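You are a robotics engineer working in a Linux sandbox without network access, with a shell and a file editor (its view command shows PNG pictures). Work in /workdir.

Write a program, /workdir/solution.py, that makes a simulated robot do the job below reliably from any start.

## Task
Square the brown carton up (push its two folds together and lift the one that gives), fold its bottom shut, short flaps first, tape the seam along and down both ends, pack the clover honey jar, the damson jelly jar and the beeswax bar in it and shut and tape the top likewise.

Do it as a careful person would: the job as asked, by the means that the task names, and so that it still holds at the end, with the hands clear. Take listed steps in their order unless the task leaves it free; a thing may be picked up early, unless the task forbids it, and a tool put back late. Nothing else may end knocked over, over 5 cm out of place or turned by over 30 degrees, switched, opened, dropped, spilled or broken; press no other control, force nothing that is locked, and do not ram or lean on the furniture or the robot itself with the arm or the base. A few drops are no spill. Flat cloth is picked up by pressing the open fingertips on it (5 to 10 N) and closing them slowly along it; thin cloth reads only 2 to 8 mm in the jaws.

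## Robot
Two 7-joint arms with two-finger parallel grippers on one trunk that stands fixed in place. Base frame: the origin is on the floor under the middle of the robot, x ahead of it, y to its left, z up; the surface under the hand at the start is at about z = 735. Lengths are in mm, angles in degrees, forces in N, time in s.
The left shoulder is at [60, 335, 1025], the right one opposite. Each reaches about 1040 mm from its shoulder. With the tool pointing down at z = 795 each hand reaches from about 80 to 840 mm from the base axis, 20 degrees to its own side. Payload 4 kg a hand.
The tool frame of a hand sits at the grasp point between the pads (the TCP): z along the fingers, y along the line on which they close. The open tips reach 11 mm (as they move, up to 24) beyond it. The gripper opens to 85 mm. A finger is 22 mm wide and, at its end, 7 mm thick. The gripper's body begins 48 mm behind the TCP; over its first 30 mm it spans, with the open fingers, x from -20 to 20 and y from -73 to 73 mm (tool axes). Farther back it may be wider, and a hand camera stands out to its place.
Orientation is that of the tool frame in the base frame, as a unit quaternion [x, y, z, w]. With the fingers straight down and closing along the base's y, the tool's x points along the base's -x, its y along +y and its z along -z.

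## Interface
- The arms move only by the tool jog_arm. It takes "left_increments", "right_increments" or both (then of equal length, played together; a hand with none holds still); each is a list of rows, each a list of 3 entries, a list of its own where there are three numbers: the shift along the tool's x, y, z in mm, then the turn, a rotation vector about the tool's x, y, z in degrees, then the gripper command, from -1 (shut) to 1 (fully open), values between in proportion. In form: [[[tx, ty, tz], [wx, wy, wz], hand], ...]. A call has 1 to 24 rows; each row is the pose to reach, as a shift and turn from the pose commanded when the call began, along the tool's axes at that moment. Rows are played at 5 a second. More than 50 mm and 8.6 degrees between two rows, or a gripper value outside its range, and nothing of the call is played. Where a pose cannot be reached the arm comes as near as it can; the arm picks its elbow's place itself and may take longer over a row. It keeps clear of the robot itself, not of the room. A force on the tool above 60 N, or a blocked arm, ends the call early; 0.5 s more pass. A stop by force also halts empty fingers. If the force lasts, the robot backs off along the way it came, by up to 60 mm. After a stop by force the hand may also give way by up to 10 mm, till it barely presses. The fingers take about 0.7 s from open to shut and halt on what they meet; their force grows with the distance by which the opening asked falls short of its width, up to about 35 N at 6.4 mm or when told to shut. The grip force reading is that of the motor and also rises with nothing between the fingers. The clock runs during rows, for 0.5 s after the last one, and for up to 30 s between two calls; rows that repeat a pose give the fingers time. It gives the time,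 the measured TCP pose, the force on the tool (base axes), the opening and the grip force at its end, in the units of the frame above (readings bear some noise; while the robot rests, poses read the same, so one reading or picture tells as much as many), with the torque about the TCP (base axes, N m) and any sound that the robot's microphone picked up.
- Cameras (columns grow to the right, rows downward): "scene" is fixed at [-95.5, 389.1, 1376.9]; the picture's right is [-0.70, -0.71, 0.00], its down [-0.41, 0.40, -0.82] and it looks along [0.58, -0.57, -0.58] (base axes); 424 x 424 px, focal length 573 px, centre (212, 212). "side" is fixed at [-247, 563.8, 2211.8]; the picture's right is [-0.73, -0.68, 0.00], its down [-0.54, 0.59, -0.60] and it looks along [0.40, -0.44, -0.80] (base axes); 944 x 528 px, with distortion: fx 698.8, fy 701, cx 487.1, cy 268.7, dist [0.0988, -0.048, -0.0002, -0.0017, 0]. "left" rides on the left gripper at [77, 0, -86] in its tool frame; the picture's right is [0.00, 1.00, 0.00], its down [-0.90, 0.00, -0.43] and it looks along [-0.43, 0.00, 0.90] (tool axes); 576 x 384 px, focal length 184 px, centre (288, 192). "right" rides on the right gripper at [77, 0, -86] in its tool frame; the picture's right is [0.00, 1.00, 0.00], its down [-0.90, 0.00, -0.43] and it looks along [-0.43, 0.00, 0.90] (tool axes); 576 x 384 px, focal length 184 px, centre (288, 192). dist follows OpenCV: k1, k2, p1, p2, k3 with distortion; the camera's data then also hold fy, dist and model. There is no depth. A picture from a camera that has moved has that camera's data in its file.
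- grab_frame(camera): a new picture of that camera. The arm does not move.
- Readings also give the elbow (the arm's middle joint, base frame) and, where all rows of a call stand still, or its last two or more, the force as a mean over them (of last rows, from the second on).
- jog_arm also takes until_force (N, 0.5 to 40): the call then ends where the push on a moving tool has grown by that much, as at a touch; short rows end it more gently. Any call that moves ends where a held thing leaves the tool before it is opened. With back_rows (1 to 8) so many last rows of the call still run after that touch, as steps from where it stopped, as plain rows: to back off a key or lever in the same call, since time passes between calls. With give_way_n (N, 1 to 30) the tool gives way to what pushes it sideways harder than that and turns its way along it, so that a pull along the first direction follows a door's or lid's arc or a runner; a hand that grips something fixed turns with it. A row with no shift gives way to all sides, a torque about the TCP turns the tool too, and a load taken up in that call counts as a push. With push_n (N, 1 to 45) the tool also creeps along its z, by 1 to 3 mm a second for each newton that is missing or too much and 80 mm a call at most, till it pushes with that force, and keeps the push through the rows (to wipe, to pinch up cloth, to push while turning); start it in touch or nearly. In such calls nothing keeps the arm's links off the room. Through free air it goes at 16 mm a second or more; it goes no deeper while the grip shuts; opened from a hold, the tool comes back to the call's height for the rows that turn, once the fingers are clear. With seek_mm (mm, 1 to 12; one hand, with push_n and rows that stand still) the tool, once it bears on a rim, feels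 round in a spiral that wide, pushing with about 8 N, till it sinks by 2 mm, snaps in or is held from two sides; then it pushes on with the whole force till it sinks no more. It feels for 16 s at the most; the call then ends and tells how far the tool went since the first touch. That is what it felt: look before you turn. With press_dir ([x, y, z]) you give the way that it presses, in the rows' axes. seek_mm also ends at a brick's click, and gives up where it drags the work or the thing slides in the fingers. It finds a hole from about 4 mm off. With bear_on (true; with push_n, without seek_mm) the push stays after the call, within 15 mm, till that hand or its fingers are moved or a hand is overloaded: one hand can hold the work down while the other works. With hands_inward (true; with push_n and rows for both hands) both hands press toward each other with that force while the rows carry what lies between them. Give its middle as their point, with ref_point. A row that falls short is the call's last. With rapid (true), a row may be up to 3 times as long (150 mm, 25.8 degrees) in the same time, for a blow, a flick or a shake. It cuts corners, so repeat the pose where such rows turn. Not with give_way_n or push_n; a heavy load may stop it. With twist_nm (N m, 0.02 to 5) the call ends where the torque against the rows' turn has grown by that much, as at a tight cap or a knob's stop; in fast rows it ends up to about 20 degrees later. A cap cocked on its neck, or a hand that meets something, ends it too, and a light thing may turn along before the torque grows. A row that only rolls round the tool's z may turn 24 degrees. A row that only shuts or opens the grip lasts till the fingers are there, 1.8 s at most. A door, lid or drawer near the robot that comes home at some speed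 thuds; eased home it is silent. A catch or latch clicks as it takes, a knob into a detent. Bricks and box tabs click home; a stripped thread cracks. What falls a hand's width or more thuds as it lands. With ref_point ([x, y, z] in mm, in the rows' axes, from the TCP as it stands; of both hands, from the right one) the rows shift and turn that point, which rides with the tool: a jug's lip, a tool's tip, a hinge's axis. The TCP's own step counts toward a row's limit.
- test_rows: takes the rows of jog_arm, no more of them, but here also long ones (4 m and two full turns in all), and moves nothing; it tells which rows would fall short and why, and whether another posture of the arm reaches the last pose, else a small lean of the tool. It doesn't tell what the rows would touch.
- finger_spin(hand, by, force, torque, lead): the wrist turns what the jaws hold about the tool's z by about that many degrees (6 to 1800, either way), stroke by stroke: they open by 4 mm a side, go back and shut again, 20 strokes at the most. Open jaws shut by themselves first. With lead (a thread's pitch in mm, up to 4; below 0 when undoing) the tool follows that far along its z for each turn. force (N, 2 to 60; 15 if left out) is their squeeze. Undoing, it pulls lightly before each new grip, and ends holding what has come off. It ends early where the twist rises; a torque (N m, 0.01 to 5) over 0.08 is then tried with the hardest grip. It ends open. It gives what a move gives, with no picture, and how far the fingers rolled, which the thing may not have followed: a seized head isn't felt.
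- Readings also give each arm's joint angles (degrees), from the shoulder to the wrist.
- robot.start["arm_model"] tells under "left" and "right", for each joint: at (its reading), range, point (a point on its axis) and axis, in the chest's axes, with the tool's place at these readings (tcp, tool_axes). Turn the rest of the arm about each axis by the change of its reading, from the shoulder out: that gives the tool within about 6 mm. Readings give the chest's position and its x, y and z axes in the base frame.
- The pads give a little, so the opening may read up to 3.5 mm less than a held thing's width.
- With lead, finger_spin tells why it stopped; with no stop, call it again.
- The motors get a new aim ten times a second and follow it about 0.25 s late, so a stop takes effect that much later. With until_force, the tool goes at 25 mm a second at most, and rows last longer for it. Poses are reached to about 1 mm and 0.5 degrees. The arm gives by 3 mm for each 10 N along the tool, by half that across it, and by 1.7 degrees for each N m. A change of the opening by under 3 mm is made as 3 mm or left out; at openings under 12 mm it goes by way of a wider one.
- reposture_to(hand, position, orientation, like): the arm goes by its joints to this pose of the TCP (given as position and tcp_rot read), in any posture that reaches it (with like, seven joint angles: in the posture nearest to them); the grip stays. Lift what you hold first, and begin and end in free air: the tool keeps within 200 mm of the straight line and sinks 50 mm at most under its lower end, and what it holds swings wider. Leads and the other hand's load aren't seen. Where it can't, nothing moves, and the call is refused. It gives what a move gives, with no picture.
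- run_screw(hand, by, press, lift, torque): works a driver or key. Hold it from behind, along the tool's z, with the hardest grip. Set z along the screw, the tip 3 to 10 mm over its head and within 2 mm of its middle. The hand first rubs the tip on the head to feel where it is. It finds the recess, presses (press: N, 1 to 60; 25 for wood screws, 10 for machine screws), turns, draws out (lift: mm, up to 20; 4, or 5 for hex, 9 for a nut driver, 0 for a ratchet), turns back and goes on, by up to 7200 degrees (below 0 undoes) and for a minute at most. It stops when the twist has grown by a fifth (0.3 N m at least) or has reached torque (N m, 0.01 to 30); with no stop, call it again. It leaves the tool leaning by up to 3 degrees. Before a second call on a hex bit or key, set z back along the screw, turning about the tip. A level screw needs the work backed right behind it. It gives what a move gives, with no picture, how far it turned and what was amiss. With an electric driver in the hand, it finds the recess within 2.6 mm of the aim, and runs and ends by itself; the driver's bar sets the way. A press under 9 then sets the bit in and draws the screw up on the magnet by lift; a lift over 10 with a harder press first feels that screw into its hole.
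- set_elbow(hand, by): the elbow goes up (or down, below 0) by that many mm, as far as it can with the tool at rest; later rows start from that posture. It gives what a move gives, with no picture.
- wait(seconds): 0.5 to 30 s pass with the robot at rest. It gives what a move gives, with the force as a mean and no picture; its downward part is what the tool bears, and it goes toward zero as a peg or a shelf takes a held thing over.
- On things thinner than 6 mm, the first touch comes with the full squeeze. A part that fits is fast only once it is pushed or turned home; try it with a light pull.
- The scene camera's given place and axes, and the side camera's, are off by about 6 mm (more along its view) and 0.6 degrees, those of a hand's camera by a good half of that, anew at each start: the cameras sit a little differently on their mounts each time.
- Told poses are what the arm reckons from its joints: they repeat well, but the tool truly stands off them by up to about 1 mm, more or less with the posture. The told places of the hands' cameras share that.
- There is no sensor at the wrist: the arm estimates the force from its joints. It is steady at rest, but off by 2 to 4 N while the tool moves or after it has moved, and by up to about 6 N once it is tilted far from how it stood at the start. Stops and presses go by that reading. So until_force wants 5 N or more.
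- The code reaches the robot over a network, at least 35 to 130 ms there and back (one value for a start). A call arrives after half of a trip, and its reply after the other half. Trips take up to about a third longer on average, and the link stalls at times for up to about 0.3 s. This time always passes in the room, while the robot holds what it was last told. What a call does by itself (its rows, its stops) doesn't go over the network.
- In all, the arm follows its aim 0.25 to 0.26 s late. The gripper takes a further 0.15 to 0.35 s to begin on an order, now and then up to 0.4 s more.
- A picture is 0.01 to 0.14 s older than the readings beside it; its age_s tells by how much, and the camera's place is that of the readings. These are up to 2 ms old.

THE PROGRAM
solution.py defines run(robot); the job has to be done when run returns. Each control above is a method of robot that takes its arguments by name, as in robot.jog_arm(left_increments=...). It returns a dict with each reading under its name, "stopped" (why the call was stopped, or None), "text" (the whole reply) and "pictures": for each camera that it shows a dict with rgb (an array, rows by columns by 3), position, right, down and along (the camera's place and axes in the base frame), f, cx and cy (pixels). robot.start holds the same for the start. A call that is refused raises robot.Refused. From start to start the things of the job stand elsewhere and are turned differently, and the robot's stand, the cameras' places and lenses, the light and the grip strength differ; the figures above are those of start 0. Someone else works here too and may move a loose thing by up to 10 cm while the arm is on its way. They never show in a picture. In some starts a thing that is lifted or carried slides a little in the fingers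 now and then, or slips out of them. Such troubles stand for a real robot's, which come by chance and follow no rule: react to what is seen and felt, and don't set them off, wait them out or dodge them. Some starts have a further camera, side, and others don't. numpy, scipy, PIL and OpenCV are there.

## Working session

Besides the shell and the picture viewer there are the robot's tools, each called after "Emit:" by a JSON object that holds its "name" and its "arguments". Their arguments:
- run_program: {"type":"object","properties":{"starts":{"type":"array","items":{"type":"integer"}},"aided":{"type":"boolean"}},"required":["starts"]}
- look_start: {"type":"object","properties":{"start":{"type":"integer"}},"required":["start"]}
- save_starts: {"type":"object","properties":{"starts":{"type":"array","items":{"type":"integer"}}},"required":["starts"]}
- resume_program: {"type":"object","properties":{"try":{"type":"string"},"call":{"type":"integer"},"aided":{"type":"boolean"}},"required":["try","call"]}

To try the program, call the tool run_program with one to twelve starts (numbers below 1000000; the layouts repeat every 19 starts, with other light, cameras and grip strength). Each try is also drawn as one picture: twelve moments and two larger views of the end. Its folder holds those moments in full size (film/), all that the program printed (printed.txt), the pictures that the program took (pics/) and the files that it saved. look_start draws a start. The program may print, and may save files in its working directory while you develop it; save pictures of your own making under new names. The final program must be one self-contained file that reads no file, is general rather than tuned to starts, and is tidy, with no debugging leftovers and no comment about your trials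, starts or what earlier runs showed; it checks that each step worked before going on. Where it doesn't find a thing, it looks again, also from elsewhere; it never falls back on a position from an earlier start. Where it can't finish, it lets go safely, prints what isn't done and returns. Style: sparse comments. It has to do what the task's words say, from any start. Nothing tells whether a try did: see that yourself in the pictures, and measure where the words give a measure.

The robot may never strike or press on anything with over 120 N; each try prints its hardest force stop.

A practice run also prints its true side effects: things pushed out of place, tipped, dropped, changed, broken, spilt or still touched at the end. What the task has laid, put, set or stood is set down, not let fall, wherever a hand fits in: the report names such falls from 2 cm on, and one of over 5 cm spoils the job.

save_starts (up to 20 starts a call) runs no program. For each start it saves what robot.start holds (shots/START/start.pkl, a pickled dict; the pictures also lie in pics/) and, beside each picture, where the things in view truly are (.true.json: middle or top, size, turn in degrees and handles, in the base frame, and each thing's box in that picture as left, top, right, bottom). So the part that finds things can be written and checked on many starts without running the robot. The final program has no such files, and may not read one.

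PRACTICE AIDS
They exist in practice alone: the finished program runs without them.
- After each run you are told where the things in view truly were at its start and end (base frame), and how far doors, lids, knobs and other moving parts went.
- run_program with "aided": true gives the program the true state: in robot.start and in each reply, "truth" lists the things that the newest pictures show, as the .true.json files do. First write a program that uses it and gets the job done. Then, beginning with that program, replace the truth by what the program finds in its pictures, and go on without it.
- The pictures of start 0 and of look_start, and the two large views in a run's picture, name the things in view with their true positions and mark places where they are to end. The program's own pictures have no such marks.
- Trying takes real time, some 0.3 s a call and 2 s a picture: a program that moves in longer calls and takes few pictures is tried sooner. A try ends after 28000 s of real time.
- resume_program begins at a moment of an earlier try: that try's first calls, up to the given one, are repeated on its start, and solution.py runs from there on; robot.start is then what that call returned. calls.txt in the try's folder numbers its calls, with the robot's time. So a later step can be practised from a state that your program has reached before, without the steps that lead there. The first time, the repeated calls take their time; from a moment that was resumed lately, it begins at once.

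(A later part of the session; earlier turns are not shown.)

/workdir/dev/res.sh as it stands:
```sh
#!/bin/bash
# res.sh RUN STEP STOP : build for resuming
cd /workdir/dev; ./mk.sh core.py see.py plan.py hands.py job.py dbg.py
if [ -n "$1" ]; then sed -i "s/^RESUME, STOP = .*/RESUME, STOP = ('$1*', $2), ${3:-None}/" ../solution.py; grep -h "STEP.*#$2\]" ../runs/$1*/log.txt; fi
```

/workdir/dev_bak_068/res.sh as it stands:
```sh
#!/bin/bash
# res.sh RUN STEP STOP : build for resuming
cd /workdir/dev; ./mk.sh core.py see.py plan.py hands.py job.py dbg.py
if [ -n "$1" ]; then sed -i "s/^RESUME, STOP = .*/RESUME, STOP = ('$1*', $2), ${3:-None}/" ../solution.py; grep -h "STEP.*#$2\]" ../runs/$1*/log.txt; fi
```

```bash
cd /workdir/dev; ./res.sh; cat hook_topple.py >> ../solution.py; python -c "import ast;ast.parse(open('/workdir/solution.py').read())" && echo ok; cat sm.sh; sed -n 842,862p ../sol075.py
```

```text
ok
#!/bin/bash
# summary of runs: sm.sh 052 053
for p in "$@"; do for r in /workdir/runs/$p*; do echo "== $(basename $r): $(grep -v '^real' $r/printed.txt | tr '\n' ';' | cut -c1-600) $(grep real $r/printed.txt)"
grep -E "TAPE|NOTE|odd|rollstop" $r/log.txt | sed -E 's/np.float64//g; s/ t=[0-9.]+//; s/^ +//' | cut -c1-200; done; done
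            pose = Pose(frame(0, 0, height), tool(turn, lean, turn), 85. if name != BAR else 70.)
            room = min(clearance(hand_balls(pose), obstacles), 25)
            room -= strain(LEFT, pose) + strain(LEFT, pose.shifted(Z * 200))
            return room - abs(turn - 100) / 50 - abs(lean) / 8, pose, room
        return max((rated(turn, lean) for turn in turns for lean in leans or SLOTS[name][1:]),
                   key=lambda option: option[0])[1:]

    def in_the_way(self, name, frame, margin=0.):
        points = footprint(name, frame)
        on_work = (points[:, 1] < 60 + margin) & (points[:, 0] < self.work.x + 145 + margin)
        return on_work.any() or clearance(self.swept, points) < 20 + margin

    def hemming_in(self, name):
        """The goods that leave the hand no room to take a thing."""
        balls = hand_balls(self.grasp(name, self.things[name], ANY_LEAN)[0])
        return [other for other, frame in self.things.items()
                if other in GOODS and other != name and clearance(balls, footprint(other, frame)) < 0]

    def aside(self, name, pose):
        """A roomy place left of the work for a thing held in a pose, and how high to carry it there."""
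        frame, obstacles = self.things[name], self.obstacles(name)
```

Emit:
{"name": "run_program", "arguments": {"starts": [8,12,3,9,15,1,5,17], "aided": true}}

```text
start 8: the program ran to its end; ended at 798 s after 472 calls; force stops 0; side effects: none; picture: runs/077_start8/film.png
truly, at the start (base frame, mm): brown carton middle [345.0, -27.0, 737.0], turned -76.0 degrees; clover honey jar middle [443.0, 163.0, 768.0], turned -12.0 degrees; brown carton inside top [302.0, -38.0, 813.0], turned -76.0 degrees; damson jelly jar middle [595.0, -20.0, 768.0], turned -171.0 degrees; beeswax bar middle [561.0, 97.0, 747.0], turned 168.0 degrees; brown carton back top flap middle [468.0, -151.0, 746.0], turned to 0.0 degrees (shut 90.0, open 0.0); brown carton back wall middle [382.0, -172.0, 746.0], turned to 178.0 degrees (shut 90.0, open 0.0); carton leaflet middle [748.0, -127.0, 868.0], turned -92.0 degrees; brown carton back bottom flap middle [295.0, -194.0, 746.0], turned to 0.0 degrees (shut 90.0, open 0.0); brown carton left top flap middle [419.0, 28.0, 743.0], turned to 0.0 degrees (shut 90.0, open 0.0); brown carton front top flap middle [431.0, -5.0, 737.0], turned to 0.0 degrees (shut 90.0, open 0.0); brown carton left wall middle [337.0, 7.0, 743.0], turned to 2.0 degrees (shut 90.0, open 0.0); brown carton left bottom flap middle [254.0, -13.0, 743.0], turned to 0.0 degrees (shut 90.0, open 0.0); brown carton front bottom flap middle [259.0, -48.0, 737.0], turned to 0.0 degrees (shut 90.0, open 0.0); red tape gun middle [568.0, -547.0, 764.0], turned 5.0 degrees
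truly, at the end (base frame, mm): brown carton middle [345.0, -27.0, 737.0], turned -76.0 degrees; clover honey jar middle [428.0, 158.0, 768.0], turned -59.0 degrees; brown carton inside top [302.0, -38.0, 813.0], turned -76.0 degrees; damson jelly jar middle [559.0, 122.0, 768.0], turned 150.0 degrees; beeswax bar middle [521.0, 255.0, 747.0], turned 167.0 degrees; red tape gun middle [568.0, -547.0, 764.0], turned 5.0 degrees; brown carton left top flap middle [419.0, 28.0, 743.0], turned to 0.0 degrees (shut 90.0, open 0.0); brown carton front top flap middle [431.0, -5.0, 737.0], turned to 0.0 degrees (shut 90.0, open 0.0); brown carton back top flap middle [468.0, -151.0, 746.0], turned to 0.0 degrees (shut 90.0, open 0.0); brown carton back wall middle [382.0, -172.0, 746.0], turned to 178.0 degrees (shut 90.0, open 0.0); brown carton left wall middle [337.0, 7.0, 743.0], turned to 2.0 degrees (shut 90.0, open 0.0); carton leaflet middle [748.0, -127.0, 868.0], turned -92.0 degrees; brown carton back bottom flap middle [295.0, -194.0, 746.0], turned to 0.0 degrees (shut 90.0, open 0.0)
truly, parts that move: brown carton back top flap turns from 90 (shut) to 0 (open) degrees: 0 at the start, 0 to 0 on the way, 0 at the end; brown carton back wall turns from 90 (shut) to 0 (open) degrees: 178 at the start, 178 to 178 on the way, 178 at the end; brown carton back bottom flap turns from 90 (shut) to 0 (open) degrees: 0 at the start, 0 to 0 on the way, 0 at the end; brown carton left top flap turns from 90 (shut) to 0 (open) degrees: 0 at the start, 0 to 0 on the way, 0 at the end; brown carton front top flap turns from 90 (shut) to 0 (open) degrees: 0 at the start, 0 to 0 on the way, 0 at the end; brown carton left wall turns from 90 (shut) to 0 (open) degrees: 2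 at the start, 2 to 2 on the way, 2 at the end; brown carton left bottom flap turns from 90 (shut) to 0 (open) degrees: 0 at the start, 0 to 0 on the way, 0 at the end; brown carton front bottom flap turns from 90 (shut) to 0 (open) degrees: 0 at the start, 0 to 0 on the way, 0 at the end
clover dropped ([438.0, 179.0, 762.0], 15.0, 90)
   then ([421.0, 161.0, 768.0], 153.0, 0) 422 161
damson dropped ([626.0, 203.0, 762.0], -162.0, 90)
   then ([602.0, 162.0, 768.0], 171.0, 0) 602 161
clover dropped ([410.0, 177.0, 762.0], -160.0, 90)
   retry stopped in row 6 (left hand): the held thing left the tool; the commanded pose is now the measured one
   then ([428.0, 158.0, 768.0], -59.0, 0) 428 159
damson dropped ([608.0, 147.0, 762.0], -159.0, 90)
   then ([559.0, 122.0, 768.0], 150.0, 0) 559 121
real 774

start 12: the program ran to its end; ended at 646 s after 386 calls; force stops 0; side effects: porch jelly was dropped, not set down; damson jelly jar was let fall 7 cm into its place; picture: runs/077_start12/film.png
truly, at the start (base frame, mm): brown carton middle [343.0, 0.0, 737.0], turned -69.0 degrees; clover honey jar middle [313.0, 308.0, 768.0], turned 173.0 degrees; brown carton inside top [302.0, -17.0, 813.0], turned -69.0 degrees; damson jelly jar middle [414.0, 241.0, 768.0], turned -74.0 degrees; beeswax bar middle [520.0, 132.0, 747.0], turned 82.0 degrees; brown carton back top flap middle [480.0, -108.0, 746.0], turned to 0.0 degrees (shut 90.0, open 0.0); brown carton back wall middle [397.0, -140.0, 746.0], turned to 178.0 degrees (shut 90.0, open 0.0); carton leaflet middle [684.0, -97.0, 868.0], turned -92.0 degrees; brown carton front top flap middle [426.0, 31.0, 737.0], turned to 0.0 degrees (shut 90.0, open 0.0); brown carton back bottom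 flap middle [314.0, -172.0, 746.0], turned to 0.0 degrees (shut 90.0, open 0.0); brown carton left top flap middle [410.0, 63.0, 743.0], turned to 0.0 degrees (shut 90.0, open 0.0); brown carton left wall middle [331.0, 32.0, 743.0], turned to 2.0 degrees (shut 90.0, open 0.0); brown carton front bottom flap middle [261.0, -32.0, 737.0], turned to 0.0 degrees (shut 90.0, open 0.0); brown carton left bottom flap middle [252.0, 2.0, 743.0], turned to 0.0 degrees (shut 90.0, open 0.0); red tape gun middle [508.0, -447.0, 764.0], turned 24.0 degrees
truly, at the end (base frame, mm): brown carton middle [343.0, 0.0, 737.0], turned -69.0 degrees; clover honey jar middle [521.0, 342.0, 768.0], turned 118.0 degrees; brown carton inside top [302.0, -17.0, 813.0], turned -69.0 degrees; damson jelly jar middle [421.0, 205.0, 768.0], turned -114.0 degrees; beeswax bar middle [520.0, 132.0, 747.0], turned 82.0 degrees; red tape gun middle [508.0, -447.0, 764.0], turned 24.0 degrees; brown carton left top flap middle [410.0, 63.0, 743.0], turned to 0.0 degrees (shut 90.0, open 0.0); brown carton front top flap middle [426.0, 31.0, 737.0], turned to 0.0 degrees (shut 90.0, open 0.0); carton leaflet middle [684.0, -97.0, 868.0], turned -92.0 degrees; brown carton left wall middle [331.0, 32.0, 743.0], turned to 2.0 degrees (shut 90.0, open 0.0); brown carton back top flap middle [480.0, -108.0, 746.0], turned to 0.0 degrees (shut 90.0, open 0.0); brown carton back wall middle [397.0, -140.0, 746.0], turned to 178.0 degrees (shut 90.0, open 0.0); brown carton back bottom flap middle [314.0, -172.0, 746.0], turned to 0.0 degrees (shut 90.0, open 0.0); brown carton left bottom flap middle [252.0, 2.0, 743.0], turned to 0.0 degrees (shut 90.0, open 0.0); brown carton front bottom flap middle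 [261.0, -32.0, 737.0], turned to 0.0 degrees (shut 90.0, open 0.0)
truly, parts that move: brown carton back top flap turns from 90 (shut) to 0 (open) degrees: 0 at the start, 0 to 0 on the way, 0 at the end; brown carton back wall turns from 90 (shut) to 0 (open) degrees: 178 at the start, 178 to 178 on the way, 178 at the end; brown carton front top flap turns from 90 (shut) to 0 (open) degrees: 0 at the start, 0 to 0 on the way, 0 at the end; brown carton back bottom flap turns from 90 (shut) to 0 (open) degrees: 0 at the start, 0 to 0 on the way, 0 at the end; brown carton left top flap turns from 90 (shut) to 0 (open) degrees: 0 at the start, 0 to 0 on the way, 0 at the end; brown carton left wall turns from 90 (shut) to 0 (open) degrees: 2 at the start, 2 to 2 on the way, 2 at the end; brown carton front bottom flap turns from 90 (shut) to 0 (open) degrees: 0 at the start, 0 to 0 on the way, 0 at the end; brown carton left bottom flap turns from 90 (shut) to 0 (open) degrees: 0 at the start, 0 to 0 on the way, 0 at the end
clover dropped ([304.0, 325.0, 762.0], -160.0, 90)
   then ([499.0, 343.0, 768.0], -41.0, 0) 500 345
damson dropped ([414.0, 231.0, 762.0], 8.0, 90)
   then ([420.0, 203.0, 768.0], -78.0, 0) 421 204
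clover dropped ([491.0, 358.0, 762.0], 17.0, 90)
   then ([521.0, 342.0, 768.0], 118.0, 0) 520 343
damson dropped ([427.0, 190.0, 762.0], -158.0, 90)
   then ([421.0, 205.0, 768.0], -114.0, 0) 422 206
real 632

start 3: the program ran to its end; ended at 720 s after 442 calls; force stops 0; side effects: porch jelly was dropped, not set down; damson jelly jar was let fall 6 cm into its place; picture: runs/077_start3/film.png
truly, at the start (base frame, mm): brown carton middle [399.0, -126.0, 737.0], turned -100.0 degrees; clover honey jar middle [320.0, 67.0, 768.0], turned -147.0 degrees; brown carton inside top [355.0, -117.0, 813.0], turned -100.0 degrees; damson jelly jar middle [464.0, 112.0, 768.0], turned -32.0 degrees; beeswax bar middle [608.0, 82.0, 747.0], turned 107.0 degrees; brown carton back top flap middle [459.0, -289.0, 746.0], turned to 0.0 degrees (shut 90.0, open 0.0); brown carton right top flap middle [449.0, -323.0, 739.0], turned to -0.0 degrees (shut 90.0, open 0.0); brown carton back wall middle [372.0, -273.0, 746.0], turned to 178.0 degrees (shut 90.0, open 0.0); brown carton right wall middle [366.0, -308.0, 739.0], turned to 2.0 degrees (shut 90.0, open 0.0); carton leaflet middle [723.0, -201.0, 868.0], turned -85.0 degrees; brown carton front top flap middle [486.0, -142.0, 737.0], turned to 0.0 degrees (shut 90.0, open 0.0); brown carton left top flap middle [489.0, -106.0, 743.0], turned to 0.0 degrees (shut 90.0, open 0.0); brown carton back bottom flap middle [285.0, -257.0, 746.0], turned to 0.0 degrees (shut 90.0, open 0.0); brown carton left wall middle [405.0, -91.0, 743.0], turned to 2.0 degrees (shut 90.0, open 0.0); brown carton right bottom flap middle [282.0, -292.0, 739.0], turned to -0.0 degrees (shut 90.0, open 0.0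); brown carton left bottom flap middle [322.0, -76.0, 743.0], turned to 0.0 degrees (shut 90.0, open 0.0)
truly, at the end (base frame, mm): brown carton middle [399.0, -126.0, 737.0], turned -100.0 degrees; clover honey jar middle [541.0, 226.0, 768.0], turned 118.0 degrees; brown carton inside top [355.0, -117.0, 813.0], turned -100.0 degrees; damson jelly jar middle [409.0, 165.0, 768.0], turned -28.0 degrees; beeswax bar middle [620.0, 115.0, 747.0], turned 106.0 degrees; red tape gun middle [548.0, -518.0, 764.0], turned 3.0 degrees; brown carton back top flap middle [459.0, -289.0, 746.0], turned to 0.0 degrees (shut 90.0, open 0.0); brown carton right top flap middle [449.0, -323.0, 739.0], turned to -0.0 degrees (shut 90.0, open 0.0); carton leaflet middle [723.0, -201.0, 868.0], turned -85.0 degrees; brown carton right wall middle [366.0, -308.0, 739.0], turned to 2.0 degrees (shut 90.0, open 0.0); brown carton back wall middle [372.0, -273.0, 746.0], turned to 178.0 degrees (shut 90.0, open 0.0); brown carton left top flap middle [489.0, -106.0, 743.0], turned to 0.0 degrees (shut 90.0, open 0.0); brown carton front top flap middle [486.0, -142.0, 737.0], turned to 0.0 degrees (shut 90.0, open 0.0); brown carton left wall middle [405.0, -91.0, 743.0], turned to 2.0 degrees (shut 90.0, open 0.0); brown carton right bottom flap middle [282.0, -292.0, 739.0], turned to -0.0 degrees (shut 90.0, open 0.0); brown carton back bottom flap middle [285.0, -257.0, 746.0], turned to 0.0 degrees (shut 90.0, open 0.0)
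truly, parts that move: brown carton back top flap turns from 90 (shut) to 0 (open) degrees: 0 at the start, 0 to 0 on the way, 0 at the end; brown carton right top flap turns from 90 (shut) to 0 (open) degrees: -0 at the start, -0 to -0 on the way, -0 at the end; brown carton back wall turns from 90 (shut) to 0 (open) degrees: 178 at the start, 178 to 178 on the way, 178 at the end; brown carton right wall turns from 90 (shut) to 0 (open) degrees: 2 at the start, 2 to 2 on the way, 2 at the end; brown carton front top flap turns from 90 (shut) to 0 (open) degrees: 0 at the start, 0 to 0 on the way, 0 at the end; brown carton left top flap turns from 90 (shut) to 0 (open) degrees: 0 at the start, 0 to 0 on the way, 0 at the end; brown carton back bottom flap turns from 90 (shut) to 0 (open) degrees: 0 at the start, 0 to 0 on the way, 0 at the end; brown carton left wall turns from 90 (shut) to 0 (open) degrees: 2 at the start, 2 to 2 on the way, 2 at the end
clover dropped ([391.0, 230.0, 762.0], -161.0, 90)
   then ([552.0, 203.0, 768.0], -27.0, 0) 552 204
damson dropped ([464.0, 103.0, 762.0], -2.0, 90)
   then ([421.0, 165.0, 768.0], -29.0, 0) 423 167
clover dropped ([540.0, 220.0, 762.0], 20.0, 90)
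   then ([541.0, 226.0, 768.0], 118.0, 0) 543 227
damson dropped ([428.0, 150.0, 762.0], 17.0, 90)
   then ([409.0, 165.0, 768.0], -28.0, 0) 411 166
real 700

start 9: the program ran to its end; ended at 866 s after 516 calls; force stops 0; side effects: porch honey was dropped, not set down; porch jelly was dropped, not set down; clover honey jar was let fall 7 cm into its place; damson jelly jar was let fall 7 cm into its place; picture: runs/077_start9/film.png
truly, at the start (base frame, mm): brown carton middle [388.0, -251.0, 737.0], turned -56.0 degrees; clover honey jar middle [478.0, -10.0, 768.0], turned 118.0 degrees; brown carton inside top [352.0, -276.0, 813.0], turned -56.0 degrees; damson jelly jar middle [334.0, -8.0, 768.0], turned 57.0 degrees; beeswax bar middle [634.0, 48.0, 747.0], turned -162.0 degrees; brown carton back wall middle [473.0, -374.0, 746.0], turned to 178.0 degrees (shut 90.0, open 0.0); brown carton back top flap middle [546.0, -324.0, 746.0], turned to 0.0 degrees (shut 90.0, open 0.0); brown carton back bottom flap middle [400.0, -424.0, 746.0], turned to 0.0 degrees (shut 90.0, open 0.0); brown carton front top flap middle [462.0, -200.0, 737.0], turned to 0.0 degrees (shut 90.0, open 0.0); red tape gun middle [471.0, -614.0, 764.0], turned -11.0 degrees; brown carton front bottom flap middle [315.0, -301.0, 737.0], turned to 0.0 degrees (shut 90.0, open 0.0); brown carton left wall middle [368.0, -222.0, 743.0], turned to 2.0 degrees (shut 90.0, open 0.0); brown carton left top flap middle [438.0, -174.0, 743.0], turned to 0.0 degrees (shut 90.0, open 0.0); carton leaflet middle [784.0, -343.0, 868.0], turned -91.0 degrees; brown carton left bottom flap middle [298.0, -270.0, 743.0], turned to 0.0 degrees (shut 90.0, open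 0.0)
truly, at the end (base frame, mm): brown carton middle [388.0, -251.0, 737.0], turned -56.0 degrees; clover honey jar middle [549.0, 122.0, 768.0], turned -58.0 degrees; brown carton inside top [352.0, -276.0, 813.0], turned -56.0 degrees; damson jelly jar middle [420.0, 124.0, 768.0], turned -10.0 degrees; beeswax bar middle [633.0, 92.0, 747.0], turned -132.0 degrees; brown carton back wall middle [473.0, -374.0, 746.0], turned to 178.0 degrees (shut 90.0, open 0.0); brown carton back top flap middle [546.0, -324.0, 746.0], turned to 0.0 degrees (shut 90.0, open 0.0); brown carton back bottom flap middle [400.0, -424.0, 746.0], turned to 0.0 degrees (shut 90.0, open 0.0); carton leaflet middle [784.0, -343.0, 868.0], turned -91.0 degrees; brown carton front top flap middle [462.0, -200.0, 737.0], turned to 0.0 degrees (shut 90.0, open 0.0); red tape gun middle [471.0, -614.0, 764.0], turned -11.0 degrees; brown carton left wall middle [368.0, -222.0, 743.0], turned to 2.0 degrees (shut 90.0, open 0.0); brown carton left top flap middle [438.0, -174.0, 743.0], turned to 0.0 degrees (shut 90.0, open 0.0); brown carton front bottom flap middle [315.0, -301.0, 737.0], turned to 0.0 degrees (shut 90.0, open 0.0); brown carton left bottom flap middle [298.0, -270.0, 743.0], turned to 0.0 degrees (shut 90.0, open 0.0)
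truly, parts that move: brown carton back wall turns from 90 (shut) to 0 (open) degrees: 178 at the start, 178 to 178 on the way, 178 at the end; brown carton back top flap turns from 90 (shut) to 0 (open) degrees: 0 at the start, 0 to 0 on the way, 0 at the end; brown carton back bottom flap turns from 90 (shut) to 0 (open) degrees: 0 at the start, 0 to 0 on the way, 0 at the end; brown carton front top flap turns from 90 (shut) to 0 (open) degrees: 0 at the start, 0 to 0 on the way, 0 at the end; brown carton front bottom flap turns from 90 (shut) to 0 (open) degrees: 0 at the start, 0 to 0 on the way, 0 at the end; brown carton left wall turns from 90 (shut) to 0 (open) degrees: 2 at the start, 2 to 2 on the way, 2 at the end; brown carton left top flap turns from 90 (shut) to 0 (open) degrees: 0 at the start, 0 to 0 on the way, 0 at the end; brown carton left bottom flap turns from 90 (shut) to 0 (open) degrees: 0 at the start, 0 to 0 on the way, 0 at the end
clover dropped ([527.0, 252.0, 762.0], 20.0, 90)
   retry there is no room to grip the fallen jar
   then ([557.0, 144.0, 768.0], -81.0, 0) 558 144
damson dropped ([470.0, 138.0, 762.0], 102.0, 90)
   then ([421.0, 122.0, 768.0], -45.0, 0) 423 122
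clover dropped ([496.0, 136.0, 762.0], -147.0, 90)
   then ([549.0, 122.0, 768.0], -58.0, 0) 550 122
damson dropped ([414.0, 161.0, 762.0], -31.0, 90)
   then ([420.0, 124.0, 768.0], -10.0, 0) 421 125
real 843

start 15: the program ran to its end; ended at 611 s after 398 calls; force stops 0; side effects: porch honey was dropped, not set down; porch jelly was dropped, not set down; clover honey jar was let fall 7 cm into its place; damson jelly jar was let fall 7 cm into its place; picture: runs/077_start15/film.png
truly, at the start (base frame, mm): brown carton middle [428.0, -140.0, 737.0], turned -111.0 degrees; clover honey jar middle [437.0, 109.0, 768.0], turned 63.0 degrees; brown carton inside top [387.0, -124.0, 813.0], turned -111.0 degrees; damson jelly jar middle [444.0, 205.0, 768.0], turned -12.0 degrees; beeswax bar middle [323.0, 107.0, 747.0], turned -31.0 degrees; brown carton back top flap middle [456.0, -312.0, 746.0], turned to 0.0 degrees (shut 90.0, open 0.0); brown carton back wall middle [374.0, -279.0, 746.0], turned to 178.0 degrees (shut 90.0, open 0.0); brown carton right top flap middle [440.0, -343.0, 739.0], turned to -0.0 degrees (shut 90.0, open 0.0); brown carton front top flap middle [511.0, -172.0, 737.0], turned to 0.0 degrees (shut 90.0, open 0.0); brown carton right wall middle [361.0, -312.0, 739.0], turned to 2.0 degrees (shut 90.0, open 0.0); brown carton left top flap middle [520.0, -138.0, 743.0], turned to 0.0 degrees (shut 90.0, open 0.0); carton leaflet middle [701.0, -67.0, 868.0], turned -85.0 degrees; brown carton left wall middle [441.0, -107.0, 743.0], turned to 2.0 degrees (shut 90.0, open 0.0); brown carton back bottom flap middle [291.0, -247.0, 746.0], turned to 0.0 degrees (shut 90.0, open 0.0); brown carton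 right bottom flap middle [282.0, -281.0, 739.0], turned to -0.0 degrees (shut 90.0, open 0.0); brown carton front bottom flap middle [346.0, -107.0, 737.0], turned to 0.0 degrees (shut 90.0, open 0.0)
truly, at the end (base frame, mm): brown carton middle [428.0, -140.0, 737.0], turned -111.0 degrees; clover honey jar middle [502.0, 104.0, 768.0], turned -114.0 degrees; brown carton inside top [387.0, -124.0, 813.0], turned -111.0 degrees; damson jelly jar middle [428.0, 205.0, 768.0], turned -45.0 degrees; beeswax bar middle [419.0, 336.0, 747.0], turned -32.0 degrees; brown carton back top flap middle [456.0, -312.0, 746.0], turned to 0.0 degrees (shut 90.0, open 0.0); brown carton right top flap middle [440.0, -343.0, 739.0], turned to -0.0 degrees (shut 90.0, open 0.0); red tape gun middle [451.0, -560.0, 764.0], turned 21.0 degrees; carton leaflet middle [701.0, -67.0, 868.0], turned -85.0 degrees; brown carton back wall middle [374.0, -279.0, 746.0], turned to 178.0 degrees (shut 90.0, open 0.0); brown carton right wall middle [361.0, -312.0, 739.0], turned to 2.0 degrees (shut 90.0, open 0.0); brown carton front top flap middle [511.0, -172.0, 737.0], turned to 0.0 degrees (shut 90.0, open 0.0); brown carton left top flap middle [520.0, -138.0, 743.0], turned to 0.0 degrees (shut 90.0, open 0.0); brown carton left wall middle [441.0, -107.0, 743.0], turned to 2.0 degrees (shut 90.0, open 0.0); brown carton left bottom flap middle [362.0, -76.0, 743.0], turned to 0.0 degrees (shut 90.0, open 0.0); brown carton back bottom flap middle [291.0, -247.0, 746.0], turned to 0.0 degrees (shut 90.0, open 0.0)
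truly, parts that move: brown carton back top flap turns from 90 (shut) to 0 (open) degrees: 0 at the start, 0 to 0 on the way, 0 at the end; brown carton back wall turns from 90 (shut) to 0 (open) degrees: 178 at the start, 178 to 178 on the way, 178 at the end; brown carton right top flap turns from 90 (shut) to 0 (open) degrees: -0 at the start, -0 to -0 on the way, -0 at the end; brown carton front top flap turns from 90 (shut) to 0 (open) degrees: 0 at the start, 0 to 0 on the way, 0 at the end; brown carton right wall turns from 90 (shut) to 0 (open) degrees: 2 at the start, 2 to 2 on the way, 2 at the end; brown carton left top flap turns from 90 (shut) to 0 (open) degrees: 0 at the start, 0 to 0 on the way, 0 at the end; brown carton left wall turns from 90 (shut) to 0 (open) degrees: 2 at the start, 2 to 2 on the way, 2 at the end; brown carton back bottom flap turns from 90 (shut) to 0 (open) degrees: 0 at the start, 0 to 0 on the way, 0 at the end
clover dropped ([509.0, 126.0, 762.0], 161.0, 90)
   retry there is no room to grip the fallen jar
stop at clover honey jar the clover honey jar was not found
   now ([502.0, 104.0, 768.0], -114.0, 180)
damson dropped ([450.0, 188.0, 762.0], 16.0, 90)
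   then ([419.0, 204.0, 768.0], -28.0, 0) 420 204
stop at clover honey jar the clover honey jar was not found
   now ([502.0, 104.0, 768.0], -114.0, 180)
damson dropped ([417.0, 190.0, 762.0], -2.0, 90)
   then ([428.0, 205.0, 768.0], -45.0, 0) 429 205
real 596

start 1: the program ran to its end; ended at 670 s after 393 calls; force stops 0; side effects: porch honey was dropped, not set down; clover honey jar was let fall 7 cm into its place; picture: runs/077_start1/film.png
truly, at the start (base frame, mm): brown carton middle [350.0, 59.0, 737.0], turned -59.0 degrees; clover honey jar middle [514.0, 164.0, 768.0], turned -23.0 degrees; brown carton inside top [311.0, 36.0, 813.0], turned -59.0 degrees; damson jelly jar middle [458.0, 269.0, 768.0], turned 63.0 degrees; beeswax bar middle [298.0, 303.0, 747.0], turned 15.0 degrees; brown carton back wall middle [427.0, -70.0, 746.0], turned to 178.0 degrees (shut 90.0, open 0.0); brown carton back top flap middle [503.0, -24.0, 746.0], turned to 0.0 degrees (shut 90.0, open 0.0); brown carton back bottom flap middle [351.0, -116.0, 746.0], turned to 0.0 degrees (shut 90.0, open 0.0); brown carton right bottom flap middle [372.0, -144.0, 739.0], turned to -0.0 degrees (shut 90.0, open 0.0); brown carton front top flap middle [426.0, 104.0, 737.0], turned to 0.0 degrees (shut 90.0, open 0.0); carton leaflet middle [736.0, -140.0, 868.0], turned -97.0 degrees; brown carton left wall middle [331.0, 89.0, 743.0], turned to 2.0 degrees (shut 90.0, open 0.0); brown carton left top flap middle [404.0, 133.0, 743.0], turned to 0.0 degrees (shut 90.0, open 0.0); brown carton front bottom flap middle [273.0, 13.0, 737.0], turned to 0.0 degrees (shut 90.0, open 0.0); brown carton left bottom flap middle [259.0, 45.0, 743.0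], turned to 0.0 degrees (shut 90.0, open 0.0)
truly, at the end (base frame, mm): clover honey jar middle [588.0, 162.0, 768.0], turned -94.0 degrees; brown carton inside top [311.0, 36.0, 813.0], turned -59.0 degrees; damson jelly jar middle [472.0, 325.0, 768.0], turned 0.0 degrees; beeswax bar middle [298.0, 303.0, 747.0], turned 15.0 degrees; red tape gun middle [406.0, -431.0, 764.0], turned 19.0 degrees; brown carton left top flap middle [404.0, 133.0, 743.0], turned to 0.0 degrees (shut 90.0, open 0.0); carton leaflet middle [736.0, -140.0, 868.0], turned -97.0 degrees; brown carton front top flap middle [426.0, 104.0, 737.0], turned to 0.0 degrees (shut 90.0, open 0.0); brown carton right bottom flap middle [372.0, -144.0, 739.0], turned to -0.0 degrees (shut 90.0, open 0.0); brown carton right wall middle [445.0, -100.0, 739.0], turned to 2.0 degrees (shut 90.0, open 0.0); brown carton left wall middle [331.0, 89.0, 743.0], turned to 2.0 degrees (shut 90.0, open 0.0); brown carton back bottom flap middle [351.0, -116.0, 746.0], turned to 0.0 degrees (shut 90.0, open 0.0)
truly, parts that move: brown carton back wall turns from 90 (shut) to 0 (open) degrees: 178 at the start, 178 to 178 on the way, 178 at the end; brown carton back top flap turns from 90 (shut) to 0 (open) degrees: 0 at the start, 0 to 0 on the way, 0 at the end; brown carton back bottom flap turns from 90 (shut) to 0 (open) degrees: 0 at the start, 0 to 0 on the way, 0 at the end; brown carton right bottom flap turns from 90 (shut) to 0 (open) degrees: -0 at the start, -0 to -0 on the way, -0 at the end; brown carton front top flap turns from 90 (shut) to 0 (open) degrees: 0 at the start, 0 to 0 on the way, 0 at the end; brown carton left wall turns from 90 (shut) to 0 (open) degrees: 2 at the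 start, 2 to 2 on the way, 2 at the end; brown carton left top flap turns from 90 (shut) to 0 (open) degrees: 0 at the start, 0 to 0 on the way, 0 at the end; brown carton front bottom flap turns from 90 (shut) to 0 (open) degrees: 0 at the start, 0 to 0 on the way, 0 at the end
clover dropped ([508.0, 178.0, 762.0], 17.0, 90)
   then ([559.0, 182.0, 768.0], 136.0, 0) 559 183
damson dropped ([470.0, 257.0, 762.0], 20.0, 90)
   then ([490.0, 285.0, 768.0], 10.0, 0) 491 286
clover dropped ([546.0, 196.0, 762.0], -160.0, 90)
   then ([588.0, 162.0, 768.0], -94.0, 0) 589 163
damson dropped ([497.0, 270.0, 762.0], 20.0, 90)
   then ([472.0, 325.0, 768.0], 0.0, 0) 473 327
real 654

start 5: the program ran to its end; ended at 740 s after 451 calls; force stops 0; side effects: porch honey was dropped, not set down; clover honey jar was let fall 7 cm into its place; picture: runs/077_start5/film.png
truly, at the start (base frame, mm): brown carton middle [497.0, -128.0, 737.0], turned -84.0 degrees; clover honey jar middle [581.0, 99.0, 768.0], turned -84.0 degrees; brown carton inside top [453.0, -133.0, 813.0], turned -84.0 degrees; damson jelly jar middle [664.0, 55.0, 768.0], turned 117.0 degrees; beeswax bar middle [481.0, 190.0, 747.0], turned 5.0 degrees; brown carton back wall middle [514.0, -277.0, 746.0], turned to 178.0 degrees (shut 90.0, open 0.0); brown carton back bottom flap middle [425.0, -287.0, 746.0], turned to 0.0 degrees (shut 90.0, open 0.0); brown carton back top flap middle [602.0, -267.0, 746.0], turned to 0.0 degrees (shut 90.0, open 0.0); brown carton right wall middle [518.0, -312.0, 739.0], turned to 2.0 degrees (shut 90.0, open 0.0); brown carton left wall middle [494.0, -93.0, 743.0], turned to 2.0 degrees (shut 90.0, open 0.0); brown carton front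 bottom flap middle [409.0, -138.0, 737.0], turned to 0.0 degrees (shut 90.0, open 0.0); brown carton right bottom flap middle [433.0, -321.0, 739.0], turned to -0.0 degrees (shut 90.0, open 0.0); brown carton front top flap middle [586.0, -118.0, 737.0], turned to 0.0 degrees (shut 90.0, open 0.0); brown carton left bottom flap middle [409.0, -102.0, 743.0], turned to 0.0 degrees (shut 90.0, open 0.0); brown carton right top flap middle [602.0, -303.0, 739.0], turned to -0.0 degrees (shut 90.0, open 0.0); brown carton left top flap middle [578.0, -84.0, 743.0], turned to 0.0 degrees (shut 90.0, open 0.0)
truly, at the end (base frame, mm): brown carton middle [497.0, -128.0, 737.0], turned -84.0 degrees; clover honey jar middle [621.0, 163.0, 768.0], turned -98.0 degrees; brown carton inside top [453.0, -133.0, 813.0], turned -84.0 degrees; damson jelly jar middle [430.0, 245.0, 768.0], turned 101.0 degrees; beeswax bar middle [481.0, 192.0, 747.0], turned 8.0 degrees; brown carton right wall middle [518.0, -312.0, 739.0], turned to 2.0 degrees (shut 90.0, open 0.0); red tape gun middle [519.0, -520.0, 764.0], turned -4.0 degrees; brown carton back wall middle [514.0, -277.0, 746.0], turned to 178.0 degrees (shut 90.0, open 0.0); brown carton right bottom flap middle [433.0, -321.0, 739.0], turned to -0.0 degrees (shut 90.0, open 0.0); brown carton right top flap middle [602.0, -303.0, 739.0], turned to -0.0 degrees (shut 90.0, open 0.0); brown carton back bottom flap middle [425.0, -287.0, 746.0], turned to 0.0 degrees (shut 90.0, open 0.0); brown carton back top flap middle [602.0, -267.0, 746.0], turned to 0.0 degrees (shut 90.0, open 0.0); brown carton front bottom flap middle [409.0, -138.0, 737.0], turned to 0.0 degrees (shut 90.0, open 0.0); brown carton front top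 flap middle [586.0, -118.0, 737.0], turned to 0.0 degrees (shut 90.0, open 0.0); brown carton left wall middle [494.0, -93.0, 743.0], turned to 2.0 degrees (shut 90.0, open 0.0); brown carton left bottom flap middle [409.0, -102.0, 743.0], turned to 0.0 degrees (shut 90.0, open 0.0)
truly, parts that move: brown carton back wall turns from 90 (shut) to 0 (open) degrees: 178 at the start, 178 to 178 on the way, 178 at the end; brown carton back bottom flap turns from 90 (shut) to 0 (open) degrees: 0 at the start, 0 to 0 on the way, 0 at the end; brown carton back top flap turns from 90 (shut) to 0 (open) degrees: 0 at the start, 0 to 0 on the way, 0 at the end; brown carton right wall turns from 90 (shut) to 0 (open) degrees: 2 at the start, 2 to 2 on the way, 2 at the end; brown carton left wall turns from 90 (shut) to 0 (open) degrees: 2 at the start, 2 to 2 on the way, 2 at the end; brown carton front bottom flap turns from 90 (shut) to 0 (open) degrees: 0 at the start, 0 to 0 on the way, 0 at the end; brown carton right bottom flap turns from 90 (shut) to 0 (open) degrees: -0 at the start, -0 to -0 on the way, -0 at the end; brown carton front top flap turns from 90 (shut) to 0 (open) degrees: 0 at the start, 0 to 0 on the way, 0 at the end
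clover dropped ([643.0, 194.0, 762.0], -3.0, 90)
   then ([558.0, 141.0, 768.0], 103.0, 0) 558 142
Trouble in letting go: the left hand is out of reach
Trouble in letting go: the left hand is out of reach
Trouble in letting go: the left hand is out of reach
damson dropped ([673.0, 44.0, 762.0], 20.0, 90)
   retry the left hand is out of reach
Trouble in letting go: the left hand is out of reach
   then ([425.0, 104.0, 768.0], 81.0, 0) 424 104
clover dropped ([553.0, 150.0, 762.0], 18.0, 90)
   then ([621.0, 163.0, 768.0], -98.0, 0) 620 164
damson dropped ([369.0, 258.0, 762.0], 147.0, 90)
   then ([430.0, 245.0, 768.0], 101.0, 0) 429 245
real 706

start 17: the program ran to its end; ended at 610 s after 386 calls; force stops 0; side effects: porch honey was dropped, not set down; clover honey jar was let fall 7 cm into its place; picture: runs/077_start17/film.png
truly, at the start (base frame, mm): brown carton middle [612.0, -71.0, 737.0], turned -95.0 degrees; clover honey jar middle [412.0, 215.0, 768.0], turned -101.0 degrees; brown carton inside top [568.0, -67.0, 813.0], turned -95.0 degrees; damson jelly jar middle [498.0, 113.0, 768.0], turned 60.0 degrees; beeswax bar middle [643.0, 248.0, 747.0], turned 86.0 degrees; brown carton back bottom flap middle [510.0, -212.0, 746.0], turned to 0.0 degrees (shut 90.0, open 0.0); brown carton front bottom flap middle [524.0, -63.0, 737.0], turned to 0.0 degrees (shut 90.0, open 0.0); brown carton left bottom flap middle [531.0, -28.0, 743.0], turned to 0.0 degrees (shut 90.0, open 0.0); brown carton right bottom flap middle [511.0, -247.0, 739.0], turned to -0.0 degrees (shut 90.0, open 0.0); brown carton back wall middle [599.0, -220.0, 746.0], turned to 178.0 degrees (shut 90.0, open 0.0); brown carton left wall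 middle [615.0, -36.0, 743.0], turned to 2.0 degrees (shut 90.0, open 0.0); brown carton right wall middle [596.0, -255.0, 739.0], turned to 2.0 degrees (shut 90.0, open 0.0); brown carton back top flap middle [687.0, -228.0, 746.0], turned to 0.0 degrees (shut 90.0, open 0.0); brown carton left top flap middle [700.0, -43.0, 743.0], turned to 0.0 degrees (shut 90.0, open 0.0); brown carton front top flap middle [700.0, -79.0, 737.0], turned to 0.0 degrees (shut 90.0, open 0.0); brown carton right top flap middle [680.0, -263.0, 739.0], turned to -0.0 degrees (shut 90.0, open 0.0)
truly, at the end (base frame, mm): brown carton middle [612.0, -71.0, 737.0], turned -95.0 degrees; clover honey jar middle [422.0, 263.0, 768.0], turned -152.0 degrees; brown carton inside top [568.0, -67.0, 813.0], turned -95.0 degrees; damson jelly jar middle [583.0, 123.0, 768.0], turned 9.0 degrees; beeswax bar middle [643.0, 248.0, 747.0], turned 86.0 degrees; red tape gun middle [541.0, -433.0, 764.0], turned 13.0 degrees; brown carton right bottom flap middle [511.0, -247.0, 739.0], turned to -0.0 degrees (shut 90.0, open 0.0); brown carton right wall middle [596.0, -255.0, 739.0], turned to 2.0 degrees (shut 90.0, open 0.0); brown carton left bottom flap middle [531.0, -28.0, 743.0], turned to 0.0 degrees (shut 90.0, open 0.0); brown carton back bottom flap middle [510.0, -212.0, 746.0], turned to 0.0 degrees (shut 90.0, open 0.0); brown carton back wall middle [599.0, -220.0, 746.0], turned to 178.0 degrees (shut 90.0, open 0.0); brown carton left wall middle [615.0, -36.0, 743.0], turned to 2.0 degrees (shut 90.0, open 0.0); brown carton right top flap middle [680.0, -263.0, 739.0], turned to -0.0 degrees (shut 90.0, open 0.0); brown carton front bottom flap middle [524.0, -63.0, 737.0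], turned to 0.0 degrees (shut 90.0, open 0.0); brown carton back top flap middle [687.0, -228.0, 746.0], turned to 0.0 degrees (shut 90.0, open 0.0); brown carton left top flap middle [700.0, -43.0, 743.0], turned to 0.0 degrees (shut 90.0, open 0.0)
truly, parts that move: brown carton back bottom flap turns from 90 (shut) to 0 (open) degrees: 0 at the start, 0 to 0 on the way, 0 at the end; brown carton front bottom flap turns from 90 (shut) to 0 (open) degrees: 0 at the start, 0 to 0 on the way, 0 at the end; brown carton left bottom flap turns from 90 (shut) to 0 (open) degrees: 0 at the start, 0 to 0 on the way, 0 at the end; brown carton right bottom flap turns from 90 (shut) to 0 (open) degrees: -0 at the start, -0 to -0 on the way, -0 at the end; brown carton back wall turns from 90 (shut) to 0 (open) degrees: 178 at the start, 178 to 178 on the way, 178 at the end; brown carton left wall turns from 90 (shut) to 0 (open) degrees: 2 at the start, 2 to 2 on the way, 2 at the end; brown carton right wall turns from 90 (shut) to 0 (open) degrees: 2 at the start, 2 to 2 on the way, 2 at the end; brown carton back top flap turns from 90 (shut) to 0 (open) degrees: 0 at the start, 0 to 0 on the way, 0 at the end
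clover dropped ([408.0, 232.0, 762.0], -164.0, 90)
   then ([422.0, 283.0, 768.0], 63.0, 0) 422 285
damson dropped ([503.0, 96.0, 762.0], 15.0, 90)
   then ([561.0, 125.0, 768.0], 45.0, 0) 562 127
clover dropped ([412.0, 299.0, 762.0], 20.0, 90)
   then ([422.0, 263.0, 768.0], -152.0, 0) 423 265
damson dropped ([572.0, 116.0, 762.0], 21.0, 90)
   then ([583.0, 123.0, 768.0], 9.0, 0) 584 124
real 587
```

```bash
cd /workdir; cp sol075.py solution.py; cat dev/lg.sh; ls runs/077_start15 | head -30; sed -n 1,200p dev/dbg.py
```

```text
#!/bin/bash
# lg.sh RUN 'from' 'to' : compact log
awk "/$2/,/${3:-XXXX}/" /workdir/runs/$1*/log.txt | grep -v "^  File\|^    \|^Trace\|^$" | sed -E 's/; the commanded pose.*//; s/np.float64//g; s/ST([0-9]+) ([a-z]+=-?[0-9]+ )*/ST\1 /; s/  +/ /g; s/ T \[[^]]*\]//' | cut -c1-${4:-200}
calls.txt
d001_left.pkl
d001_left.png
d002_right.pkl
d002_right.png
d003_left.pkl
d003_left.png
d004_right.pkl
d004_right.png
d005_left.pkl
d005_left.png
d006_right.pkl
d006_right.png
d007_left.pkl
d007_left.png
d008_left.pkl
d008_left.png
d009_left.pkl
d009_left.png
d010_left.pkl
d010_left.png
d011_left.pkl
d011_left.png
d012_left.pkl
d012_left.png
d013_left.pkl
d013_left.png
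d014_left.pkl
d014_left.png
d015_left.pkl


import glob, pickle, sys, traceback, time
np.set_printoptions(precision=1, suppress=True, linewidth=200)
LOG = open('log.txt', 'w'); COUNT = [0]; LAST = {}
def log(*a): print(*a, file=LOG, flush=True)


def truth(reply):
    return {x['name']: x for x in reply.get('truth') or []}


def state(T):
    out = [''.join(w[0] for w in k.split()[2:]) + f"={t['now']:.0f}" for k, t in sorted(T.items()) if 'now' in t and not k.endswith(('back wall', 'right wall'))]
    if 'brown carton left wall' in T and 'brown carton right wall' in T:
        l, r = (np.array(T[f'brown carton {k} wall']['centre']) for k in ('left', 'right'))
        out += [f"| box {(l + r) / 2} {wrap(bearing(l - r) - 90, 180):.1f}"]
    out += [f"| {k.split()[0]} {t['centre']} {t.get('yaw', '')} {t.get('tilt', '')}" for k, t in T.items() if k.endswith(('jar', 'bar', 'gun', 'brown carton'))]
    return ' '.join(out).replace('.0,', ',').replace('.0]', ']').replace('.0 ', ' ')


def snap(arms, cam, name):
    r = arms.robot.grab_frame(camera=cam)
    p = r['pictures'][cam]; COUNT[0] += 1
    cv2.imwrite(f'd{COUNT[0]:03d}_{name}.png', p['rgb'][:, :, ::-1])
    if cam in HANDS:
        pickle.dump(dict(pic=p, truth=r.get('truth'), gap=arms.gap(cam), aim=(arms.position(cam), arms.orientation(cam)), mount=LAST.get('mounts', {}).get(cam)), open(f'd{COUNT[0]:03d}_{name}.pkl', 'wb'))
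    if r.get('truth'): log(f'   ST{COUNT[0]}', state(truth(r)))
    return p


def F(f): return f and (f.x, f.y, f.yaw, f.skew)
def G(t): return t and Frame(*t)


def FIRST(job):
    if not RESUME: return 0
    D = pickle.load(open(glob.glob(f'/workdir/runs/{RESUME[0]}/step{RESUME[1]:02d}.pkl')[0], 'rb'))
    b = job.bench = Bench.__new__(Bench); b.__dict__.update(D['bench'])
    b.things = {k: G(v) for k, v in D['things'].items()}; b.work, b.halfway = G(D['work']), G(D['halfway'])
    job.box, job.gun_home = G(D['box']), G(D['home'])
    for h in HANDS: job.mounts[h][:] = D['mounts'][h]
    LAST['step'] = RESUME[1]; LAST['calls'] = D['calls']; LAST['mounts'] = job.mounts
    return RESUME[1]


def dbg(a, tag, picture=False, hands=HANDS, job=None):
    if job:
        k = LAST['step'] = LAST.get('step', 0) + 1
        b = job.bench
        if b: pickle.dump(dict(bench={k: v for k, v in b.__dict__.items() if k not in ('things', 'work', 'halfway')}, things={k: F(v) for k, v in b.things.items()},
                               work=F(b.work), halfway=F(b.halfway), box=F(job.box), home=F(job.gun_home), mounts=job.mounts, calls=LAST.get('calls')), open(f'step{k - 1:02d}.pkl', 'wb'))
        tag += f' #{k - 1}'
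    log(f"[{tag}] t={a.reading['clock']} n={LAST.get('calls')}", *a.sounds[getattr(a, 'told', 0):])
    a.told = len(a.sounds)
    for h in hands:
        log('  ', h[0], a.position(h), 'lag', a.lag(h), 'F', a.force(h), 'T', a.torque(h), a.gap(h), ' '.join(f'{q:.0f}' for q in a.joints(h)))
    if picture and (PICTURES or tag == 'trouble'):
        snap(a, 'scene', tag.split()[0])
    if tag == 'trouble': log(traceback.format_exc()[-900:])


def view(self, h):
    self.hands.wait(.5)
    LAST['mounts'] = self.mounts
    return View(snap(self.hands, h, h), self.mounts[h], self.hands.gap(h))


_note = Arms.note
def note(self, reply):
    _note(self, reply)
    extra = [l[:170] for l in reply['text'].split('\n') if l and not l.startswith(('clock', 'left_', 'right_', 'chest', 'left joints', 'right joints', 'heard', 'stops so far', 'stopped in row', 'waited'))]
    if extra: log('   NOTE', extra)
    if reply['stopped'] and LOST in reply['stopped']: log('   LOST', reply['clock'], reply['stopped'][:32], sys._getframe(3).f_code.co_name, sys._getframe(4).f_code.co_name, sys._getframe(5).f_code.co_name)


_find = find
def find(views, name, *a, **k):
    f = _find(views, name, *a, **k)
    log('   find', name, f and f'{f.x:.1f} {f.y:.1f} {f.yaw:.1f} sk {f.skew:.1f} fits {f.fits:.2f} seen {f.seen:.2f}' + (f' folds {np.array(f.folds)}' if f.folds[0] > 1 else ''))
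    return f


_Bench = Bench.__init__
def bench(self, *a):
    _Bench(self, *a); log('BENCH', self.edge, self.work.x, {k[:4]: (round(f.x), round(f.y), round(f.yaw)) for k, f in self.things.items()}, LAST['mounts'])


class Counting:
    def __init__(self, robot): self.__dict__['r'] = robot
    def __getattr__(self, k):
        v = getattr(self.r, k)
        if k in ('jog_arm', 'wait', 'grab_frame', 'reposture_to', 'test_rows', 'set_elbow'): LAST['calls'] = LAST.get('calls', 0) + 1
        return v


Arms.force = lambda self, h: np.array(self.reading[h + '_force'], float)
Arms.torque = lambda self, h: np.array(self.reading[h + '_torque'], float)
PICTURES = False
RESUME, STOP = None, None
Arms.note, Arms.dbg, Job.view, Bench.__init__ = note, dbg, view, bench
_run = run
def run(robot):
    t = time.time(); _run(Counting(robot)); print('real', round(time.time() - t))
```

```bash
cd /workdir; grep -n -E "NOTE|FIND|find|trouble|FALLEN|fallen" runs/077_start15/log.txt | cut -c1-220 | head -60
```

```text
10:   find tape gun 451.2 -561.8 20.8 sk 0.0 fits 0.94 seen 0.91
11:   find clover honey jar 436.3 108.5 -0.4 sk -0.0 fits 0.79 seen 1.00
12:   find damson jelly jar 443.8 206.4 -0.7 sk 0.0 fits 0.94 seen 1.00
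13:   find beeswax bar 322.5 107.6 -32.1 sk 0.0 fits 0.84 seen 1.00
19:   find damson jelly jar 444.5 205.9 -0.5 sk -0.0 fits 1.00 seen 1.00
20:   find clover honey jar 439.6 104.4 -0.7 sk -0.0 fits 0.67 seen 1.00
21:   find beeswax bar 322.0 106.9 -32.5 sk 0.0 fits 1.00 seen 1.00
26:   find damson jelly jar 442.5 206.2 -0.5 sk -0.0 fits 1.00 seen 1.00
27:   find clover honey jar 435.7 109.1 -0.1 sk -0.0 fits 0.92 seen 1.00
28:   find beeswax bar 321.9 105.0 -31.8 sk 0.0 fits 0.63 seen 1.00
37:   find damson jelly jar None
38:   find clover honey jar None
39:   find beeswax bar 420.6 333.7 -31.8 sk 0.0 fits 0.53 seen 1.00
47:   find beeswax bar 419.2 336.3 -31.7 sk -0.0 fits 1.00 seen 1.00
48:   find damson jelly jar 444.0 206.7 -0.5 sk -0.0 fits 1.00 seen 1.00
49:   find clover honey jar 436.2 109.8 -0.9 sk -0.0 fits 1.00 seen 1.00
58:   find beeswax bar 420.0 336.2 -31.8 sk -0.0 fits 1.00 seen 1.00
59:   find damson jelly jar 444.5 206.8 -1.0 sk -0.0 fits 1.00 seen 1.00
60:   find clover honey jar 499.9 114.0 0.2 sk -0.0 fits 0.97 seen 1.00
68:   find beeswax bar 419.4 335.8 -32.2 sk -0.0 fits 1.00 seen 1.00
69:   find damson jelly jar 444.6 205.6 -0.6 sk -0.0 fits 1.00 seen 1.00
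70:   find clover honey jar 499.2 113.0 0.2 sk 0.0 fits 0.67 seen 1.00
72:   find beeswax bar None
73:   find damson jelly jar 444.6 206.4 -0.5 sk -0.0 fits 0.96 seen 1.00
74:   find clover honey jar 500.4 113.5 -1.7 sk -0.0 fits 1.00 seen 1.00
84:   find beeswax bar 420.1 336.6 -32.1 sk -0.0 fits 1.00 seen 1.00
85:   find damson jelly jar 445.1 206.6 -0.5 sk -0.0 fits 1.00 seen 1.00
86:   find clover honey jar None
96:   find clover honey jar None
97:   find clover honey jar None
98:   find fallen jar 509.2 127.7 70.6 sk 0.0 fits 0.99 seen 1.00
99:[fallen (509.1919358207003, 127.65849573378553, 70.58730650906287, np.float64(0.9908256880733946))] t=160.2 n=105
104:   find beeswax bar 420.0 336.3 -31.8 sk -0.0 fits 1.00 seen 1.00
105:   find damson jelly jar 444.7 206.1 -0.3 sk 0.0 fits 1.00 seen 1.00
106:   find fallen jar 507.9 125.2 250.5 sk -0.0 fits 0.74 seen 1.00
108:[again fallen jar 1.7 0.82 1.00] t=169.4 n=112
115:   find beeswax bar 420.1 336.4 -32.3 sk -0.0 fits 1.00 seen 1.00
116:   find damson jelly jar 445.1 206.4 -0.5 sk -0.0 fits 1.00 seen 1.00
117:   find fallen jar 506.1 115.8 89.6 sk 0.0 fits 0.88 seen 1.00
118:[trouble] t=192.8 n=123
127:    found = find_loose([view], name, last, 130) or self.search_table(name)
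130:    self.stand_jar_up(name, fallen)
133:    jar, pose = self.take(FALLEN, lambda jar: jar_swing(jar)[0])
137:<run_path>.Trouble: there is no room to grip the fallen jar
143:   find beeswax bar 420.0 336.5 -31.7 sk -0.0 fits 1.00 seen 0.95
144:   find damson jelly jar 445.2 206.7 -0.5 sk -0.0 fits 1.00 seen 1.00
145:   find clover honey jar None
155:   find clover honey jar None
156:   find clover honey jar None
157:   find fallen jar None
158:   find fallen jar 505.7 118.7 89.5 sk -0.0 fits 0.87 seen 0.44
159:[fallen (505.69280892238135, 118.73575769434383, 89.47349650909796, np.float64(0.8669950738916257))] t=214.1 n=144
164:   find beeswax bar None
165:   find damson jelly jar 444.7 204.8 -0.0 sk 0.0 fits 0.98 seen 1.00
166:   find fallen jar 505.4 113.2 269.5 sk 0.0 fits 0.83 seen 1.00
168:[again fallen jar 2.3 0.88 1.00] t=225.8 n=151
175:   find beeswax bar 419.9 336.4 -31.9 sk -0.0 fits 1.00 seen 1.00
176:   find damson jelly jar 444.9 206.8 -0.5 sk -0.0 fits 1.00 seen 1.00
177:   find fallen jar 501.9 114.0 268.7 sk 0.0 fits 0.79 seen 1.00
179:[again fallen jar 2.9 0.87 1.00] t=254.1 n=165
```

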